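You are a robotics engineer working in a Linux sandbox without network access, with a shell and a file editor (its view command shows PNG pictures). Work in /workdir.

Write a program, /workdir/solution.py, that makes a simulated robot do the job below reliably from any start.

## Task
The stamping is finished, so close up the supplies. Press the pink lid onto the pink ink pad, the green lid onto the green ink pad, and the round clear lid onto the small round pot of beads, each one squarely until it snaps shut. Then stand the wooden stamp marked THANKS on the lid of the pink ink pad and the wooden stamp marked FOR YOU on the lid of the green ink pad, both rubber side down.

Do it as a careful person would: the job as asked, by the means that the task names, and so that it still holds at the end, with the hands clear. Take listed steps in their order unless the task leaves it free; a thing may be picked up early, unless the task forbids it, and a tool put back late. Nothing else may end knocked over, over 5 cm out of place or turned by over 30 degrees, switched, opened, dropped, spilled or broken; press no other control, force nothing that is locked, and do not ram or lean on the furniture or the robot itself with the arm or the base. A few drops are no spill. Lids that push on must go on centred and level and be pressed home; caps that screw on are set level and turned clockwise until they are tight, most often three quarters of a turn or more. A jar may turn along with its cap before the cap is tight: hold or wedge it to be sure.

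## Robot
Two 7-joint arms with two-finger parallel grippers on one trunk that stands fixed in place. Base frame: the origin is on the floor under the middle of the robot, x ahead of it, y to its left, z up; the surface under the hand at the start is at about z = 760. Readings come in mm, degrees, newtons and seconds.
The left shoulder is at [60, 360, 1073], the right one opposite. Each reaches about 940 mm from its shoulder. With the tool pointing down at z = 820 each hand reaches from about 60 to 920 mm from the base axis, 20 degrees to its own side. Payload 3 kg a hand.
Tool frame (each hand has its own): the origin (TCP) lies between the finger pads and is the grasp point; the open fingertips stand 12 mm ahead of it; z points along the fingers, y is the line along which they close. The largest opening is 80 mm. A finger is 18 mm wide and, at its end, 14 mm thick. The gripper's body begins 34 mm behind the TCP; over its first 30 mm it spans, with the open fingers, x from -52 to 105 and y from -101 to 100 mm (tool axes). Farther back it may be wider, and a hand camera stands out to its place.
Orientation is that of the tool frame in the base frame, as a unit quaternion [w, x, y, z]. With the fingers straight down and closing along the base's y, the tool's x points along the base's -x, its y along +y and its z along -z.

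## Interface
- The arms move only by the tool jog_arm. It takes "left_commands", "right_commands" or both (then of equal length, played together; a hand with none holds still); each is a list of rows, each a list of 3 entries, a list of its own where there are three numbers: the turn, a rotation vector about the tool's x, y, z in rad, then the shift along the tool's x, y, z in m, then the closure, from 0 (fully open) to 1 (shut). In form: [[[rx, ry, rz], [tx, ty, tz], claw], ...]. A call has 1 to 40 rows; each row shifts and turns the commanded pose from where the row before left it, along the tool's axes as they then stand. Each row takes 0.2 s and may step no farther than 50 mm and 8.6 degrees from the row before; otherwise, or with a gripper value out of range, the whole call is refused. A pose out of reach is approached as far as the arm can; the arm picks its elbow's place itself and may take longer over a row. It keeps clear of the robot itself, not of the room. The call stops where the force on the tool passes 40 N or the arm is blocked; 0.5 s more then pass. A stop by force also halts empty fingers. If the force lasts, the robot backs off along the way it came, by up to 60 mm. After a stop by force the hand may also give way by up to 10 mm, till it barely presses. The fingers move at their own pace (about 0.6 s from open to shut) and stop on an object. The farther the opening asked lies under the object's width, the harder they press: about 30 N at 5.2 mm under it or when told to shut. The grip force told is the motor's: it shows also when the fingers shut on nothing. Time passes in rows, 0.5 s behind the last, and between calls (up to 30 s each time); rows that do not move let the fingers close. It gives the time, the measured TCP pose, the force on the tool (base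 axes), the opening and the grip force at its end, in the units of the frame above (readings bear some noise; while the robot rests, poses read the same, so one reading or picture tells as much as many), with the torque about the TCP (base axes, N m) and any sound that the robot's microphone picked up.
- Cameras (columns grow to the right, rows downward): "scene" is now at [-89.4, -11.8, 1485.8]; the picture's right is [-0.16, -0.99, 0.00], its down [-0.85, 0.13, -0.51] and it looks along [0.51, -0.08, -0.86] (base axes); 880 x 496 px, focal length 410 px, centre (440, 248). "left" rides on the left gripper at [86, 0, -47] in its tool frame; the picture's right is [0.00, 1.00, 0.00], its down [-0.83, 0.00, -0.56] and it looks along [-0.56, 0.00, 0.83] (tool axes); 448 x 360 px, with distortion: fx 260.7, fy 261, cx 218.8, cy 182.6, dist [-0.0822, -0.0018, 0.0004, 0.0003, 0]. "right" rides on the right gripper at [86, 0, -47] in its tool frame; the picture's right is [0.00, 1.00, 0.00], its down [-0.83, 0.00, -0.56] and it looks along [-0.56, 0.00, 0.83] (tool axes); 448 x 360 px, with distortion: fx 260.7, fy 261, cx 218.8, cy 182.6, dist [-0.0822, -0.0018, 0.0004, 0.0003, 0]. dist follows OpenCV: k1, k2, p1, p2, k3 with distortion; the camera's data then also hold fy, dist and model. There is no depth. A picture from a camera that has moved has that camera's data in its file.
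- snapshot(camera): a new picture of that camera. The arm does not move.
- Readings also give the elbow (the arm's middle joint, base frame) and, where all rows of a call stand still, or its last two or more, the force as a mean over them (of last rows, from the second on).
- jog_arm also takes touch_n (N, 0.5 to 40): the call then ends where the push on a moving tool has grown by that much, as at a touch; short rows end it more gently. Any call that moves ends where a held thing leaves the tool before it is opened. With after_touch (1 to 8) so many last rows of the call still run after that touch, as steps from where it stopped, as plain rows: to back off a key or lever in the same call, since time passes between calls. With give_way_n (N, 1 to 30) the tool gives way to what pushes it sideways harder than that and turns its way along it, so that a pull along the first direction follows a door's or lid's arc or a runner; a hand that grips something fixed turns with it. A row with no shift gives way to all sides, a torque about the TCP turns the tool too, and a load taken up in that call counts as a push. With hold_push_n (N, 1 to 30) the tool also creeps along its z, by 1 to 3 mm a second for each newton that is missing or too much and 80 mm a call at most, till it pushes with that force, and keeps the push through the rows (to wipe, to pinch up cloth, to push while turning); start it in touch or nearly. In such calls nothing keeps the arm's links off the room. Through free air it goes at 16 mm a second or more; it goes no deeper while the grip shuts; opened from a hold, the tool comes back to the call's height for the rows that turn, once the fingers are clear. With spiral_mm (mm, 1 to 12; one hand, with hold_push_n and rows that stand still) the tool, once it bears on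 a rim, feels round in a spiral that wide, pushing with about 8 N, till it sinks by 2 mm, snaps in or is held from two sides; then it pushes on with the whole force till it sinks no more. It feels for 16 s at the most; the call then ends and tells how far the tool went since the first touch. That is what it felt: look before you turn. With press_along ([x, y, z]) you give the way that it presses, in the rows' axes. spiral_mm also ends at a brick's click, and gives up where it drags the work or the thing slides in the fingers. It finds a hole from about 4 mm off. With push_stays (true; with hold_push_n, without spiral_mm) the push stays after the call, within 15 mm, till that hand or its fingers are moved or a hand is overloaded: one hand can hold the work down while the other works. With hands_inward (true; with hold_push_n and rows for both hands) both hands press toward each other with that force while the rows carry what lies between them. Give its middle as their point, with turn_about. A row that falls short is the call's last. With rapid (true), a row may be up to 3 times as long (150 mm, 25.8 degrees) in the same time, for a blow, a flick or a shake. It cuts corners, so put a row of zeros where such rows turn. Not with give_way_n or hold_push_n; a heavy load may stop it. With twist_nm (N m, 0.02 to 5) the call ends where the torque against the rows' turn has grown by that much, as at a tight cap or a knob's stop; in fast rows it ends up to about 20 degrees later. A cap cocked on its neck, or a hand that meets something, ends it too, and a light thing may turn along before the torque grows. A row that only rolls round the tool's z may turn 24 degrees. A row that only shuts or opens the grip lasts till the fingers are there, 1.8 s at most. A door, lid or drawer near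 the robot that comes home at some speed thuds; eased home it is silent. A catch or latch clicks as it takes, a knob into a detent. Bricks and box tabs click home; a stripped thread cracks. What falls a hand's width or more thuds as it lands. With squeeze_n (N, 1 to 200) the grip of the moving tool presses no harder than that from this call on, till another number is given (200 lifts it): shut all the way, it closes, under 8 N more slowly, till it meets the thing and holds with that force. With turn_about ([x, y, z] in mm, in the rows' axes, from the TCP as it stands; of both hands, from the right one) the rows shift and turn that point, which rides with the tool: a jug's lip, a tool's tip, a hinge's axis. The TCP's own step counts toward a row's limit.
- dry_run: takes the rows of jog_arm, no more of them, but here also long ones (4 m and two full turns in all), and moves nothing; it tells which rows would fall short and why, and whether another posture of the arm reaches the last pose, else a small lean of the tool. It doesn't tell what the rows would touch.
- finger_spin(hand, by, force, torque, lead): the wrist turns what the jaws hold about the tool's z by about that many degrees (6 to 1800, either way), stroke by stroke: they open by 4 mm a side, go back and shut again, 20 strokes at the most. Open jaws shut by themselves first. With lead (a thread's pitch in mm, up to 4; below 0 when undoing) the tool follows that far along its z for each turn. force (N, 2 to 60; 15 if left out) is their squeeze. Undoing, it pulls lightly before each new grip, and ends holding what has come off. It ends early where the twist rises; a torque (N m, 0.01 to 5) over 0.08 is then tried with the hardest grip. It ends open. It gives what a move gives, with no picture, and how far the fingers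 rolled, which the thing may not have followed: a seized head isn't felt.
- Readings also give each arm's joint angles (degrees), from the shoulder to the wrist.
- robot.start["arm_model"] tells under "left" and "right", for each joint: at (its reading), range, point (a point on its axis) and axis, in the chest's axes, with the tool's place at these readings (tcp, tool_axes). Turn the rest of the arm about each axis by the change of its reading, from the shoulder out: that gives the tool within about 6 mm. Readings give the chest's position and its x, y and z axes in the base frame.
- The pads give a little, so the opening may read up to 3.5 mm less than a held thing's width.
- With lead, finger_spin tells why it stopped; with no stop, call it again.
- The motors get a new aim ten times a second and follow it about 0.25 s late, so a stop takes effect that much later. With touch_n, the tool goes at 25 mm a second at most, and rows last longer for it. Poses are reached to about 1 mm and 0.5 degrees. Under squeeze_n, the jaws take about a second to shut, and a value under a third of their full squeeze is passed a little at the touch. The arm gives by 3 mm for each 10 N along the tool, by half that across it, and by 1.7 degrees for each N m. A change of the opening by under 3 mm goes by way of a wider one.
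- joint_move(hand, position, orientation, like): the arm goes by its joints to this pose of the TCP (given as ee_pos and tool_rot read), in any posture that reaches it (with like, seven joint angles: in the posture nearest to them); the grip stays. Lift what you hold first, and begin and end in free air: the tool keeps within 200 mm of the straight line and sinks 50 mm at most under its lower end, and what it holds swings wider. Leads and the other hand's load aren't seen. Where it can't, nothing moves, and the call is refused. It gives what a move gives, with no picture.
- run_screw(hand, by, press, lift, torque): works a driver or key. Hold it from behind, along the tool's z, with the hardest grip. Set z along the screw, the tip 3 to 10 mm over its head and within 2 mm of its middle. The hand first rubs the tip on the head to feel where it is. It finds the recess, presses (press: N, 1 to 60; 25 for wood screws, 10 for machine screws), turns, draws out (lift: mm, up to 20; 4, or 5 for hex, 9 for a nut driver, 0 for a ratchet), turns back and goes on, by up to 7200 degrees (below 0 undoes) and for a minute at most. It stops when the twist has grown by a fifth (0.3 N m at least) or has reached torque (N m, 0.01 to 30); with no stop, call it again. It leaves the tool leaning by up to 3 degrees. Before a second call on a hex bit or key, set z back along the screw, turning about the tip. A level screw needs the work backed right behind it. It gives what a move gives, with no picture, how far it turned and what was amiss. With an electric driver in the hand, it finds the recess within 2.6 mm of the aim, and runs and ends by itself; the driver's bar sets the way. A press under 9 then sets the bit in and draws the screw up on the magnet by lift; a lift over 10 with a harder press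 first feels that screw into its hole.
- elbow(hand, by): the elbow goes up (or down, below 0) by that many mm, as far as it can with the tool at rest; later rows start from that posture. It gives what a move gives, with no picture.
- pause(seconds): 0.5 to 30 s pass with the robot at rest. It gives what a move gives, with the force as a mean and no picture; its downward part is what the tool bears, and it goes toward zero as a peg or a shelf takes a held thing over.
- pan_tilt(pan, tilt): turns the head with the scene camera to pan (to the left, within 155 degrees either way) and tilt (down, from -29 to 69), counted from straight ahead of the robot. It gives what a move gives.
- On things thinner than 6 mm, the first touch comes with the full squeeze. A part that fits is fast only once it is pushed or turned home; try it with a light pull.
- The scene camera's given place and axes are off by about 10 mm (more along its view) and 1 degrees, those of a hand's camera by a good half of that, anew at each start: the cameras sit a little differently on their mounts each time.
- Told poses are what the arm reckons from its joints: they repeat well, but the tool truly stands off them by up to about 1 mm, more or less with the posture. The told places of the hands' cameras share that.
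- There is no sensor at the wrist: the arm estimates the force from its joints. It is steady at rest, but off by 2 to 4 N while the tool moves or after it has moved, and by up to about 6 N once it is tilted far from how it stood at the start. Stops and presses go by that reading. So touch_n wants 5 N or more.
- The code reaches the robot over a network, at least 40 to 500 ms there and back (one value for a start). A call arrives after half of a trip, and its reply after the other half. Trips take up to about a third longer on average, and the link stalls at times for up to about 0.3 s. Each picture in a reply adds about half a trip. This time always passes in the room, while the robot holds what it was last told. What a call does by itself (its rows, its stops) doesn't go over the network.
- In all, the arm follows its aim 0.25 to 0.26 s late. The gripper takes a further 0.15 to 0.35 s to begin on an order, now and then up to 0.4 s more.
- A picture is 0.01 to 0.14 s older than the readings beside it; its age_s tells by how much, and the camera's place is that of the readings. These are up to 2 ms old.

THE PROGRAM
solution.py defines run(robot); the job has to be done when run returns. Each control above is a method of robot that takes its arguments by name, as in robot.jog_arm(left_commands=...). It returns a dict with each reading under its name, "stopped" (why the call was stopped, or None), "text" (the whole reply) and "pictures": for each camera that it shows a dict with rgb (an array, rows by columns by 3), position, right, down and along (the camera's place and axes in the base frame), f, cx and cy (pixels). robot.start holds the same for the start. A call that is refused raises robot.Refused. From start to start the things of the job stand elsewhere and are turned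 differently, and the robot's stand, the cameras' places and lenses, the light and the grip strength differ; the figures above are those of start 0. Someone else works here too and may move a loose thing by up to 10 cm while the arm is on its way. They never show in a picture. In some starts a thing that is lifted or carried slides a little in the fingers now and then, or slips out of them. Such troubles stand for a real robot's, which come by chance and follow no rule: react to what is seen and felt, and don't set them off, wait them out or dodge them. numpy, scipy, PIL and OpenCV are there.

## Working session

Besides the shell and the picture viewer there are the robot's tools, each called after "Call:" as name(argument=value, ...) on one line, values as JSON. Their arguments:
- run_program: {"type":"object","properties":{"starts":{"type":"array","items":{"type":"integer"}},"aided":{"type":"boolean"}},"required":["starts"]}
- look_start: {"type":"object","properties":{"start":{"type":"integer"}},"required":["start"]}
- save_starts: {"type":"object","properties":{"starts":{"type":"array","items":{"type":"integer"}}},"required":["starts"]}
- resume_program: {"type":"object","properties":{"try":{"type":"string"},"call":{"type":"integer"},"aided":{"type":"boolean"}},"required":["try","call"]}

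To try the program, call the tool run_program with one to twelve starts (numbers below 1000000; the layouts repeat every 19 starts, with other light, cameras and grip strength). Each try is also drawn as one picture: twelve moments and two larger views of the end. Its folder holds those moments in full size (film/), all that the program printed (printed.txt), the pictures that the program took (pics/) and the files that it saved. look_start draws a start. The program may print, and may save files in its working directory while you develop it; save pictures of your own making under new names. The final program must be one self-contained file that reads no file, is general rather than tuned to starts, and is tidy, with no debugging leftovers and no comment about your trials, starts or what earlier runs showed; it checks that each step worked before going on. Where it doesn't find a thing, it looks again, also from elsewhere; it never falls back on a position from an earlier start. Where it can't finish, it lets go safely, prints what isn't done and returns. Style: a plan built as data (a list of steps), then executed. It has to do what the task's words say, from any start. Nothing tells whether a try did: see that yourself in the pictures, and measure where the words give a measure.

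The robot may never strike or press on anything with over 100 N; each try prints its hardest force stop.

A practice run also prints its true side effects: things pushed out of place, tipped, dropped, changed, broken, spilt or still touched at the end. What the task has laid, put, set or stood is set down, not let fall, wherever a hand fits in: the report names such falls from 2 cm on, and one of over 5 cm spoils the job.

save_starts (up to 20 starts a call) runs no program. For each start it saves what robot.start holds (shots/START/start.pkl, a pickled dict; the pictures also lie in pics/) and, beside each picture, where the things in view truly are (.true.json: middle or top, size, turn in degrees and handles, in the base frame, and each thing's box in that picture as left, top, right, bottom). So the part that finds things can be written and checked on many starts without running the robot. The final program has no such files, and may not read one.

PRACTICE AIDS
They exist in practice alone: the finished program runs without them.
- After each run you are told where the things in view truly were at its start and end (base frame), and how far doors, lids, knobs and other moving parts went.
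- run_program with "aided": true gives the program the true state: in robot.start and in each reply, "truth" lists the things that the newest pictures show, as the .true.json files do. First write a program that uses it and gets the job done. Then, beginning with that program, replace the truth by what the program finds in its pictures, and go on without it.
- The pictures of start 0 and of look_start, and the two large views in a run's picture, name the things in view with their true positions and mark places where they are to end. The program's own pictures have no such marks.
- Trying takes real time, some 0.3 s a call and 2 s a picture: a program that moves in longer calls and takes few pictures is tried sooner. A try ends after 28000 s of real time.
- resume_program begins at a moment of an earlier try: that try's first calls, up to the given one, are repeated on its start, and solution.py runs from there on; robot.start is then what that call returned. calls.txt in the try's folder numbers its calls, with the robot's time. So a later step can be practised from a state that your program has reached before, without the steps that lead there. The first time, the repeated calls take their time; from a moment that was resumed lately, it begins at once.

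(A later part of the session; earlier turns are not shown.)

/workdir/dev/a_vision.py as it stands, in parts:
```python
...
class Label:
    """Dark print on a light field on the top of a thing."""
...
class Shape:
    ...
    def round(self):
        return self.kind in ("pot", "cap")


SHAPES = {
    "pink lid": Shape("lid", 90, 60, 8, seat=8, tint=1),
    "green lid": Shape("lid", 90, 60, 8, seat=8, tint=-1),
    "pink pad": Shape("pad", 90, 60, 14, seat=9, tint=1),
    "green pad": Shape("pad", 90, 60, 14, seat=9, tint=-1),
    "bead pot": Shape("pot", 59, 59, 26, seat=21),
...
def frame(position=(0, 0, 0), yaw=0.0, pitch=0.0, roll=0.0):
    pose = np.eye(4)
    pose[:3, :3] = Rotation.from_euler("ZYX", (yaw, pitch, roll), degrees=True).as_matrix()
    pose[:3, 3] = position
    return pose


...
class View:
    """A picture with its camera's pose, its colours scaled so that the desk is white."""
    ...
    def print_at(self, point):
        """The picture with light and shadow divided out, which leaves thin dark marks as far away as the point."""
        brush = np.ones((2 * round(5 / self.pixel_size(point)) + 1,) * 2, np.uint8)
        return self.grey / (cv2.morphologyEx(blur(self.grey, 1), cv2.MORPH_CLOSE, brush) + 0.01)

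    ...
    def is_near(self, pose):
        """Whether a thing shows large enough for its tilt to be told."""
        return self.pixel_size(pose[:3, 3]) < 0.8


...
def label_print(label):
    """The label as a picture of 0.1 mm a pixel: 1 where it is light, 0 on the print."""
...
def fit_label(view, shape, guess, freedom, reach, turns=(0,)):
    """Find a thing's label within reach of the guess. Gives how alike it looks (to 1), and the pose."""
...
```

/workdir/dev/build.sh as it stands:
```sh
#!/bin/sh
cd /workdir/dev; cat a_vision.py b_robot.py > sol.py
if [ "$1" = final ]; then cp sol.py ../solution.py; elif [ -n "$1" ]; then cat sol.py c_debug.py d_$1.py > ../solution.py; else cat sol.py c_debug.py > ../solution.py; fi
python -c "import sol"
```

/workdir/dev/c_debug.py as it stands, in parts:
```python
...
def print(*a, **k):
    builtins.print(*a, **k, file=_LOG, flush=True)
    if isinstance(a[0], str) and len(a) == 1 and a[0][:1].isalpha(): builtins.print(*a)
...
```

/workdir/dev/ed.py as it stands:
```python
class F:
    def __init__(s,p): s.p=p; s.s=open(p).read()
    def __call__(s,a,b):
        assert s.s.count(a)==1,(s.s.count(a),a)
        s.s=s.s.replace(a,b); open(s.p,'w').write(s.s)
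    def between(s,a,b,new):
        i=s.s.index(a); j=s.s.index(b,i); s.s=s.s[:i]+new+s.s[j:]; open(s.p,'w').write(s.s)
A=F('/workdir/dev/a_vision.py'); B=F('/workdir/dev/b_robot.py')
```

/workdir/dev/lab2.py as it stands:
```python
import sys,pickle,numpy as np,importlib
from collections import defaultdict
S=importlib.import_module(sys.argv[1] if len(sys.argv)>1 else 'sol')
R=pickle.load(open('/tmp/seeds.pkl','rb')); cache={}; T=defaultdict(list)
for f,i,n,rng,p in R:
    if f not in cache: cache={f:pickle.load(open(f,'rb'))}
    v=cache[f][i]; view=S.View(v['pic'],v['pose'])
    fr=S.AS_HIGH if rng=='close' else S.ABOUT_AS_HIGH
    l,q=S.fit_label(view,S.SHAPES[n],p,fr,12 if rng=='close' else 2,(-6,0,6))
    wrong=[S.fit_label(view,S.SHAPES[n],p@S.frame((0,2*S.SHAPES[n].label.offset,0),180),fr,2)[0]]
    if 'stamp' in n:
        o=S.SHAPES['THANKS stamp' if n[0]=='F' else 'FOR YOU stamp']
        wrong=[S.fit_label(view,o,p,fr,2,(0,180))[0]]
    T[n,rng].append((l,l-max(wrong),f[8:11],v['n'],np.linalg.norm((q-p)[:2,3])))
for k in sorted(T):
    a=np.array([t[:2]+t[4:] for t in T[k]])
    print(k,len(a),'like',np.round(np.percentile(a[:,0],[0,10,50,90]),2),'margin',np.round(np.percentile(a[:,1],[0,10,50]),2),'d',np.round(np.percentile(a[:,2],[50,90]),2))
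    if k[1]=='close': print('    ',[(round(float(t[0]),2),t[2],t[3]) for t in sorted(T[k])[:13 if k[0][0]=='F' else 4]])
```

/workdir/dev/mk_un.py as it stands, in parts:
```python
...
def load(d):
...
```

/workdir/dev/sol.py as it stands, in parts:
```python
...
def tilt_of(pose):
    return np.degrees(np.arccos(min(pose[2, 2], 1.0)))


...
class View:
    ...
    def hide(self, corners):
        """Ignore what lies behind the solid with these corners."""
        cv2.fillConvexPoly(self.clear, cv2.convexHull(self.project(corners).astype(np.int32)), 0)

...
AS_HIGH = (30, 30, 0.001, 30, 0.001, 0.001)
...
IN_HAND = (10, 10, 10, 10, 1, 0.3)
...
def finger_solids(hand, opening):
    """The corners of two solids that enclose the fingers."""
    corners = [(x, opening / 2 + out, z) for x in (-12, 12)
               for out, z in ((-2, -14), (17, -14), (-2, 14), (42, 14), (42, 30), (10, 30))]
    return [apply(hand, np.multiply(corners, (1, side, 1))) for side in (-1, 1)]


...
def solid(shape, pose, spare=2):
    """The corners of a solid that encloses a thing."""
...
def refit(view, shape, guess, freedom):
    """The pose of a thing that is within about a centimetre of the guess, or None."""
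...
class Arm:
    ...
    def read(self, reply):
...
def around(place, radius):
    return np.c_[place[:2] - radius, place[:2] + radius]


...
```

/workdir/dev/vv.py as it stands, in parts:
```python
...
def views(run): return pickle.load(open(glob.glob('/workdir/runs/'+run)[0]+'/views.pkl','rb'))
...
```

View /tmp/m.png

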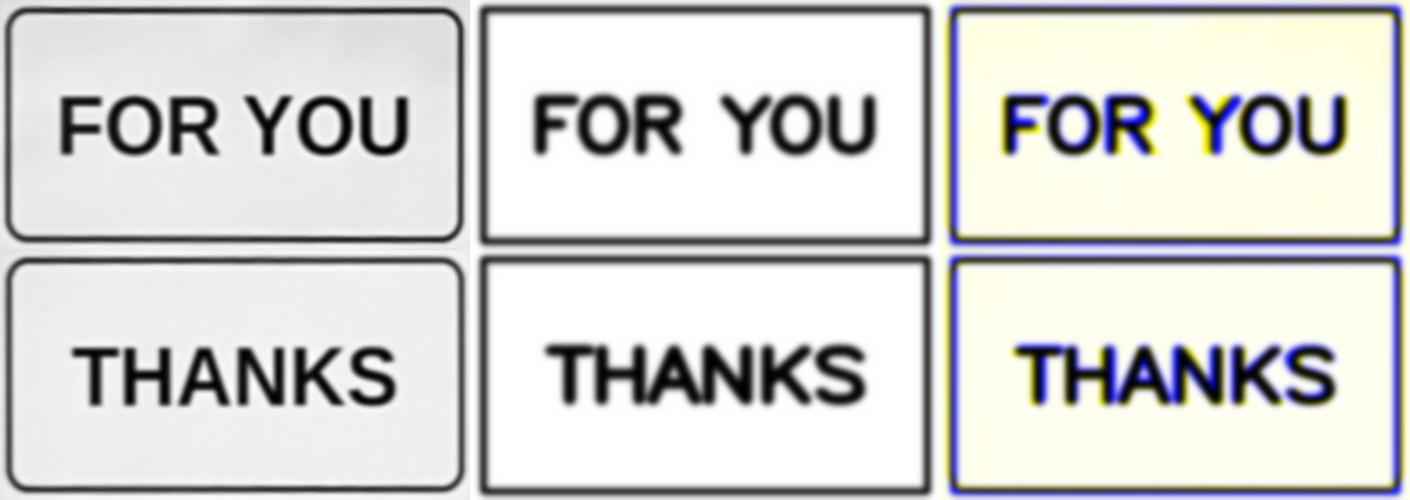

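```bash
cd /workdir/dev; python - <<'E'
import pickle,cv2,numpy as np
from itertools import product
M=pickle.load(open('/tmp/meanlab.pkl','rb'))
def mk(text,w,h,th,gap,bw,bh,bt):
    sheet=np.zeros((200,900),np.uint8); cv2.putText(sheet,text,(30,150),0,4.5,255,th)
    sheet=sheet[:,cv2.dilate(sheet,np.ones((1,gap),np.uint8)).any(0)]
    l,t,W,H=cv2.boundingRect(sheet); ink=np.zeros((250,470),np.uint8); mid=np.array([235,125]); half=np.round(np.array([w,h])*5).astype(int)
    (x0,y0),(x1,y1)=mid-half,mid+half; ink[y0:y1,x0:x1]=cv2.resize(sheet[t:t+H,l:l+W],(x1-x0,y1-y0))
    half=np.round(np.array([bw,bh])*5).astype(int); cv2.rectangle(ink,(mid-half).tolist(),(mid+half).tolist(),255,bt)
    return cv2.GaussianBlur(1-ink.astype(np.float32)/255,(0,0),3)
for n,m in M.items():
    m=cv2.copyMakeBorder(m.astype(np.float32),6,6,6,6,cv2.BORDER_REPLICATE); text=n[:-6]
    p=[34 if n[0]=='F' else 32,5.9,19,200,44.5,23.3,5]
    sc=lambda p: cv2.matchTemplate(m,mk(text,*p),cv2.TM_CCOEFF_NORMED).max()
    print(n,sc(p))
    opts=[np.arange(31,36,.2),[5.6,5.8,6],[19],[21,31,41,51,61,71,200],np.arange(44,46,.2),np.arange(22.4,23.8,.2),[2,3,5]]
    for _ in range(3):
        for k,o in enumerate(opts): p[k]=max(o,key=lambda x: sc(p[:k]+[x]+p[k+1:]))
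    print(np.round(p,1),sc(p),[(t,round(float(sc(p[:2]+[t]+p[3:])),3)) for t in (13,15,17,21)])
E
```

```text
FOR YOU stamp 0.78329957
[34.8  6.  19.  41.  45.2 22.8  5. ] 0.92261523 [(13, 0.913), (15, 0.923), (17, 0.926), (21, 0.915)]
THANKS stamp 0.831543
[32.8  6.  19.  21.  45.2 22.8  5. ] 0.9190214 [(13, 0.912), (15, 0.918), (17, 0.921), (21, 0.911)]
```

```bash
cd /workdir/dev; python - <<'E'
from ed import *
A('''Label("THANKS", (32, 5.9), (47, 25), border=(44.5, 23.3))''','''Label("THANKS", (32.6, 6), (47, 25), border=(45.2, 22.8))''')
A('''Label("FOR YOU", (34, 5.9), (47, 25), border=(44.5, 23.3))''','''Label("FOR YOU", (34.8, 6), (47, 25), border=(45.2, 22.8))''')
A('''    left, top, width, height = cv2.boundingRect(sheet)''','''    sheet = sheet.compress(cv2.dilate(sheet, np.ones((1, 41), np.uint8)).any(0), axis=1)      # narrows word gaps
    left, top, width, height = cv2.boundingRect(sheet)''')
A('''    def print_at(self, point):
        """The picture with light and shadow divided out, which leaves thin dark marks as far away as the point."""''',
'''    def without_shadows(self, point):
        """The picture with the light evened out, for reading print that is as far away as the point."""''')
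A('''    image = view.print_at(guess[:3, 3])''','''    image = view.without_shadows(guess[:3, 3]) if view.is_near(guess) else view.grey''')
E
cat a_vision.py b_robot.py > sol.py; OMP_NUM_THREADS=1 python lab2.py &
OMP_NUM_THREADS=1 python - <<'E'
import sol,sol_v1,numpy as np,pickle,glob,re
a,b=(m.label_print(m.SHAPES['clear lid'].label) for m in (sol,sol_v1)); print('beads same',np.array_equal(a,b))
np.set_printoptions(precision=2,suppress=True)
for d in sorted(glob.glob('../runs/013_*')+glob.glob('../runs/017_*')):
    V=pickle.load(open(d+'/views.pkl','rb')); L=open(d+'/log.txt').read()
    m=re.search(r'v(\d+) confirm clear lid \[ *([\d.]+) +([\d.]+).*?\] y(\S+)',L); i=int(m[1]); g=sol.frame((float(m[2])+1,float(m[3]),760),float(m[4]))
    out=[]
    for S in (sol_v1,sol):
        sh=S.SHAPES['clear lid']; r=[S.refit(S.View(V[i]['pic'],V[i]['pose']),sh,g,S.AS_HIGH)[:2,3]]
        h=[]
        for v in V[i+1:i+3]:
            hand=v['tool']@S.TURNED_OVER
            l,p=S.fit_label(S.View(v['pic'],v['pose']),sh,hand@S.frame((0,0,-13.3),40),S.IN_HAND,12,(-6,0,6)); h.append((np.linalg.inv(hand)@p)[[0,2],3])
        out.append(np.r_[r[0],h[1]-h[0],l])
    print(d[-8:],'desk diff',out[1][:2]-out[0][:2],'slide old',out[0][2:],'new',out[1][2:])
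E
wait
```

```text
beads same True
_start13 desk diff [0. 0.] slide old [-0.03  0.04  0.91] new [0.03 0.   0.91]
_start14 desk diff [ 0. -0.] slide old [-0.1   0.05  0.93] new [-0.08  0.04  0.92]
_start15 desk diff [-0. -0.] slide old [-0.02  0.01  0.92] new [ 0.13 -0.07  0.92]
_start16 desk diff [-0.01 -0.01] slide old [-0.29  0.19  0.94] new [-0.31  0.22  0.94]
_start17 desk diff [-0. -0.] slide old [-0.05  0.04  0.91] new [ 0.16 -0.09  0.9 ]
_start18 desk diff [ 0. -0.] slide old [ 0.05 -0.01  0.91] new [ 0.12 -0.05  0.91]
3_start3 desk diff [-0.  0.] slide old [ 0.17 -0.12  0.93] new [ 0.28 -0.19  0.93]
3_start6 desk diff [-0. -0.] slide old [-0.34  0.2   0.91] new [ 0.07 -0.04  0.88]
3_start7 desk diff [-0.  0.] slide old [-0.03 -2.46  0.92] new [-0.11 -2.4   0.92]
3_start8 desk diff [0. 0.] slide old [ 0.17 -0.09  0.9 ] new [ 0.25 -0.14  0.89]
start100 desk diff [ 0. -0.] slide old [-0.26  0.15  0.92] new [-0.11  0.07  0.91]
start103 desk diff [-0.  0.] slide old [-0.46  0.26  0.94] new [-0.12  0.06  0.93]
start106 desk diff [-0. -0.] slide old [ 0.05 -0.03  0.92] new [ 0.09 -0.05  0.93]
('FOR YOU stamp', 'close') 31 like [0.18 0.84 0.87 0.9 ] margin [0.08 0.26 0.27] d [0.36 1.53]
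     [(0.18, '109', 205), (0.18, '107', 204), (0.26, '119', 214), (0.84, '116', 218), (0.84, '116', 235), (0.84, '116', 227), (0.85, '115', 217), (0.85, '115', 234), (0.86, '115', 208), (0.86, '115', 225), (0.86, '113', 205), (0.86, '113', 214), (0.86, '113', 225)]
('FOR YOU stamp', 'far') 54 like [0.81 0.86 0.91 0.96] margin [0.05 0.08 0.1 ] d [0.84 1.92]
('FOR YOU stamp', 'mid') 166 like [0.76 0.86 0.89 0.93] margin [0.08 0.19 0.25] d [0.34 0.75]
('THANKS stamp', 'close') 26 like [0.24 0.85 0.87 0.9 ] margin [0.21 0.22 0.23] d [0.46 1.96]
     [(0.24, '102', 173), (0.85, '108', 181), (0.85, '114', 173), (0.86, '115', 171)]
('THANKS stamp', 'far') 42 like [0.79 0.85 0.92 0.96] margin [0.05 0.07 0.09] d [0.64 1.18]
('THANKS stamp', 'mid') 134 like [0.82 0.86 0.89 0.93] margin [0.12 0.21 0.22] d [0.42 0.58]
('clear lid', 'close') 21 like [0.87 0.88 0.9  0.92] margin [0.28 0.29 0.29] d [1.34 4.55]
     [(0.87, '112', 135), (0.88, '118', 135), (0.88, '119', 134), (0.89, '108', 135)]
('clear lid', 'far') 210 like [0.79 0.87 0.93 0.96] margin [0.04 0.06 0.08] d [0.88 2.29]
('clear lid', 'mid') 239 like [0.86 0.89 0.93 0.96] margin [0.08 0.17 0.25] d [0.16 0.59]
```

```bash
cd /workdir/dev; cat > cmp2.py <<'E'
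import sys,glob,pickle,numpy as np
from multiprocessing import Pool
import sol,sol_v1
def go(d):
    V=pickle.load(open(d+'/views.pkl','rb')); out=[];n=0
    for i,v in enumerate(V):
        H=v['pose'][2,3]-760
        if i<18 or not 145<H<200: continue
        ax=v['pose'][:3,2]; c=v['pose'][:2,3]+ax[:2]/np.linalg.norm(ax[:2])*60
        r=[]
        for S in (sol_v1,sol):
            view=S.View(v['pic'],v['pose'],S.finger_solids(v['tool']@S.TURNED_OVER,v['width']))
            best={}
            for fd in (S.find_clear_lid,S.find_stamps):
                for nm,m,p in fd(view,S.around(c,90)):
                    if m>best.get(nm,(0,))[0]: best[nm]=(round(float(m),2),*np.round(p[:3,3]-(0,0,760)).astype(int).tolist(),round(float(S.tilt_of(p))))
            r.append(best)
        n+=1
        if set(r[0])!=set(r[1]) or any(np.abs(np.subtract(r[0][k],r[1][k])[1:]).max()>2 for k in r[0]):
            T=[(o['name'][:8],o['centre'],o.get('tilt')) for o in v['truth'] or [] if o['name'] in('rubber stamp','bead pot lid') and np.linalg.norm(o['centre'][:2]-c)<120]
            out.append(f'{d[8:]} v{i} OLD {r[0]} NEW {r[1]} T {T}')
    return out+[f'{d[8:]} {n} views']
for o in Pool(2).imap(go,sys.argv[1:]): print('\n'.join(o),flush=True)
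E
time OMP_NUM_THREADS=1 timeout 570 python cmp2.py ../runs/015_* ../runs/017_start100 ../runs/012_* ../runs/013_start6
```

```text
015_start10 57 views
015_start11 v94 OLD {'THANKS stamp': (0.89, 604, -8, 16, 3)} NEW {'THANKS stamp': (0.9, 603, -7, 18, 0)} T [('rubber s', [602.0, -8.0, 790.0], 0), ('bead pot', [609.0, 111.0, 784.0], 0)]
015_start11 v95 OLD {'THANKS stamp': (0.91, 601, -9, 18, 3)} NEW {'THANKS stamp': (0.92, 602, -7, 18, 0)} T [('rubber s', [602.0, -8.0, 790.0], 0), ('bead pot', [609.0, 111.0, 784.0], 0)]
015_start11 v112 OLD {'FOR YOU stamp': (0.92, 456, 238, 2, 3)} NEW {'FOR YOU stamp': (0.92, 458, 238, 0, 0)} T [('rubber s', [457.0, 239.0, 773.0], 0)]
015_start11 v118 OLD {'THANKS stamp': (0.92, 602, -9, 18, 3)} NEW {'THANKS stamp': (0.91, 602, -8, 17, 0)} T [('rubber s', [602.0, -8.0, 790.0], 0)]
015_start11 v121 OLD {'THANKS stamp': (0.92, 603, -9, 18, 3)} NEW {'THANKS stamp': (0.91, 602, -8, 17, 0)} T [('rubber s', [602.0, -8.0, 790.0], 0)]
015_start11 v122 OLD {'THANKS stamp': (0.92, 602, -9, 18, 3)} NEW {'THANKS stamp': (0.91, 602, -7, 17, 0)} T [('rubber s', [602.0, -8.0, 790.0], 0)]
015_start11 50 views
015_start12 v94 OLD {'THANKS stamp': (0.83, 576, 133, 18, 3)} NEW {'THANKS stamp': (0.9, 578, 132, 17, 0)} T [('rubber s', [578.0, 132.0, 790.0], 0)]
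015_start12 v105 OLD {'THANKS stamp': (0.83, 576, 133, 17, 3)} NEW {'THANKS stamp': (0.9, 578, 132, 17, 0)} T [('rubber s', [578.0, 132.0, 790.0], 0)]
015_start12 v114 OLD {'FOR YOU stamp': (0.83, 483, 179, 0, 0), 'THANKS stamp': (0.77, 600, 126, 0, 10)} NEW {'FOR YOU stamp': (0.91, 483, 179, -1, 0), 'unread stamp': (0.61, 594, 118, 0, 0)} T [('rubber s', [578.0, 132.0, 790.0], 0), ('rubber s', [483.0, 179.0, 773.0], 0)]
015_start12 51 views
015_start7 v92 OLD {'THANKS stamp': (0.88, 623, 79, 18, 3)} NEW {'THANKS stamp': (0.89, 622, 78, 17, 0)} T [('rubber s', [622.0, 78.0, 790.0], 0)]
015_start7 39 views
017_start100 37 views
012_start2 v34 OLD {'THANKS stamp': (0.88, 690, -176, 1, 1), 'FOR YOU stamp': (0.81, 664, -252, 0, 0)} NEW {'THANKS stamp': (0.87, 691, -173, -1, 0), 'FOR YOU stamp': (0.87, 664, -252, -1, 0)} T [('rubber s', [691.0, -174.0, 773.0], 0), ('rubber s', [664.0, -252.0, 773.0], 0)]
012_start2 8 views
012_start5 v30 OLD {'THANKS stamp': (0.91, 483, -229, 0, 3)} NEW {'THANKS stamp': (0.88, 483, -230, 0, 0)} T [('rubber s', [482.0, -231.0, 773.0], 0), ('rubber s', [575.0, -285.0, 773.0], 0)]
012_start5 9 views
013_start6 45 views
real	4m15.535s
user	7m18.848s
sys	0m0.852s
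```

```bash
cd /workdir/dev; cat > presses.py <<'E'
import sys,glob,json,numpy as np
for d in sys.argv[1:]:
    J=[(p.split('/')[-1][:-5],np.array(json.load(open(p))['position'])) for p in sorted(glob.glob(d+'/pics/*.json')) if 'true' not in p]
    r=[b[0] for a,b in zip(J,J[1:]) if a[1][2]<900 and np.linalg.norm(a[1]-b[1])<8]
    if r: print(d,r)
E
python presses.py ../runs/016_* ../runs/018_*; echo; grep -h " 22 \| 30 touch" ../runs/01[3457]_*/log.txt | grep "^   #" | grep -vc snap;  grep -h " 22 touch snap" ../runs/01[3457]_*/log.txt | wc -l; grep -B4 -A5 "^   #.* 22 touch *$" ../runs/01[3457]_*/log.txt | cut -c9-200 | head -40; ./build.sh final; awk 'length>120{print FILENAME": "FNR}' sol.py; md5sum ../solution.py
```

```text
../runs/016_start100 ['160_left', '239_right', '260_right']
../runs/016_start103 ['157_left']
../runs/018_start119 ['158_left']

0
57
8060c3bf9919d80d328da97a2a06a128  ../solution.py
```

```bash
cd /workdir/dev; cat > capchk.py <<'E'
import sol,sol_v1,numpy as np,pickle,json
from sol import *
np.set_printoptions(precision=1,suppress=True,linewidth=200)
pots={100:(580,273),119:(580,273),103:(560,455),101:(527,419),107:(556,410),112:(463,341),113:(490,347),118:(572,326),106:(611,112),110:(575,489)}
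for s,pot in pots.items():
    V=pickle.load(open(f'/tmp/un_{s}.pkl','rb'))
    run=f'../runs/0{16 if s<110 else 18}_start{s}'
    def cam(j):
        c=frame(j['position']); c[:3,:3]=Rotation.from_matrix(np.transpose([j['right'],j['down'],j['along']])).as_matrix(); return c
    c0=cam(json.load(open('../start0/pics/000_left.json'))); mount=inv(frame((683.4,143.5,990.5)))@c0
    low=[i for i,v in enumerate(V) if v['side']=='left' and v['pic']['position'][2]<825]; i=low[-1]
    hands=[cam(v['pic'])@inv(mount) for v in V]
    for S in (sol_v1,sol):
        sh=S.SHAPES['clear lid']; mk=lambda k: S.View(V[k]['pic'],V[k]['pose'],finger_solids(hands[k],61))
        desk=S.refit(mk(i-1),sh,frame((*hands[i][:2,3],760),-90),AS_HIGH); held=inv(hands[i])@desk; hy=held[1,3]; held[1,3]=0
        seen=[];P=[]
        for k in range(i,i+3):
            if V[k]['pose'][2,3]>895: break
            view=mk(k); p=S.refit(view,sh,hands[k]@held,IN_HAND); seen.append(inv(hands[k])@p)
            if k>i:
                view.hide(solid(sh,p)); P.append(S.refit(view,S.SHAPES['bead pot'],frame((*pot,760)),AS_HIGH)[:2,3]-pot)
        print(s,S.__name__[-2:],'desk',desk[:2,3],'held',held[[0,2],3],'slide',[(q-seen[0])[[0,2],3] for q in seen[1:]],'pot',P)
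E
python capchk.py | sed 's/array//g'
```

```text
100 v1 desk [429.3 249.2] held [ -1.  -13.9] slide [([-0.1,  0. ]), ([-1. ,  1.5])] pot [([-0.7, -0.8]), ([-0.2, -0.7])]
100 ol desk [429.3 249.2] held [ -1.  -13.9] slide [([ 0.1, -0.1]), ([-0.7,  1.3])] pot [([-0.7, -0.9]), ([-0.2, -0.7])]
119 v1 desk [431.1 249. ] held [ -1.1 -13.7] slide [([ 0.1, -0. ]), ([ 0.4, -0.2])] pot [([ 1.1, -1.5]), ([ 1.2, -1.2])]
119 ol desk [431.1 249. ] held [ -1.1 -13.7] slide [([ 0.1, -0. ]), ([ 0.4, -0.1])] pot [([ 1.1, -1.5]), ([ 1.2, -1.2])]
103 v1 desk [429.5 249.6] held [ -0.7 -13.7] slide [([-0.2,  0.1]), ([ 0.6, -0. ])] pot [([-0.7, -0.5]), ([-0.4, -0.6])]
103 ol desk [429.5 249.6] held [ -0.7 -13.7] slide [([ 0., -0.]), ([ 0.8, -0.2])] pot [([-0.7, -0.5]), ([-0.4, -0.6])]
101 v1 desk [429.8 200.2] held [ -1.6 -13.6] slide [([-0.1,  0. ])] pot [([-0.5, -0.1])]
101 ol desk [429.8 200.2] held [ -1.6 -13.6] slide [([-0.1,  0. ])] pot [([-0.5, -0.1])]
107 v1 desk [429.3 250.5] held [ -0.8 -13.4] slide [([ 0., -0.])] pot [([-0.8,  0.3])]
107 ol desk [429.3 250.5] held [ -0.8 -13.4] slide [([0., 0.])] pot [([-0.8,  0.3])]
112 v1 desk [430.1 250.3] held [ -1.8 -13.5] slide [([-0.2,  0.1])] pot [([-0.2,  0.3])]
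112 ol desk [430.1 250.3] held [ -1.9 -13.5] slide [([-0.2,  0.1])] pot [([-0.2,  0.3])]
113 v1 desk [429.6 250. ] held [ -1.9 -13.6] slide [([-0.2,  0.1])] pot [([-0.5, -0.1])]
113 ol desk [429.6 250. ] held [ -1.9 -13.6] slide [([-0.1,  0.1])] pot [([-0.5, -0.1])]
118 v1 desk [430.6 250.5] held [ -0.9 -13.4] slide [([ 0.1, -0. ])] pot [([0.5, 0.1])]
118 ol desk [430.6 250.5] held [ -0.9 -13.4] slide [([ 0.1, -0. ])] pot [([0.5, 0.1])]
106 v1 desk [479.5 198.7] held [ -0.8 -13.4] slide [([-0.,  0.])] pot [([-0.7, -1.2])]
106 ol desk [479.5 198.7] held [ -0.8 -13.4] slide [([ 0.2, -0.1])] pot [([-0.7, -1.2])]
110 v1 desk [479.7 251. ] held [ -1.4 -13.8] slide [([-0.,  0.])] pot [([-0.2,  0.8])]
110 ol desk [479.7 251. ] held [ -1.4 -13.8] slide [([-0.,  0.])] pot [([-0.2,  0.8])]
```

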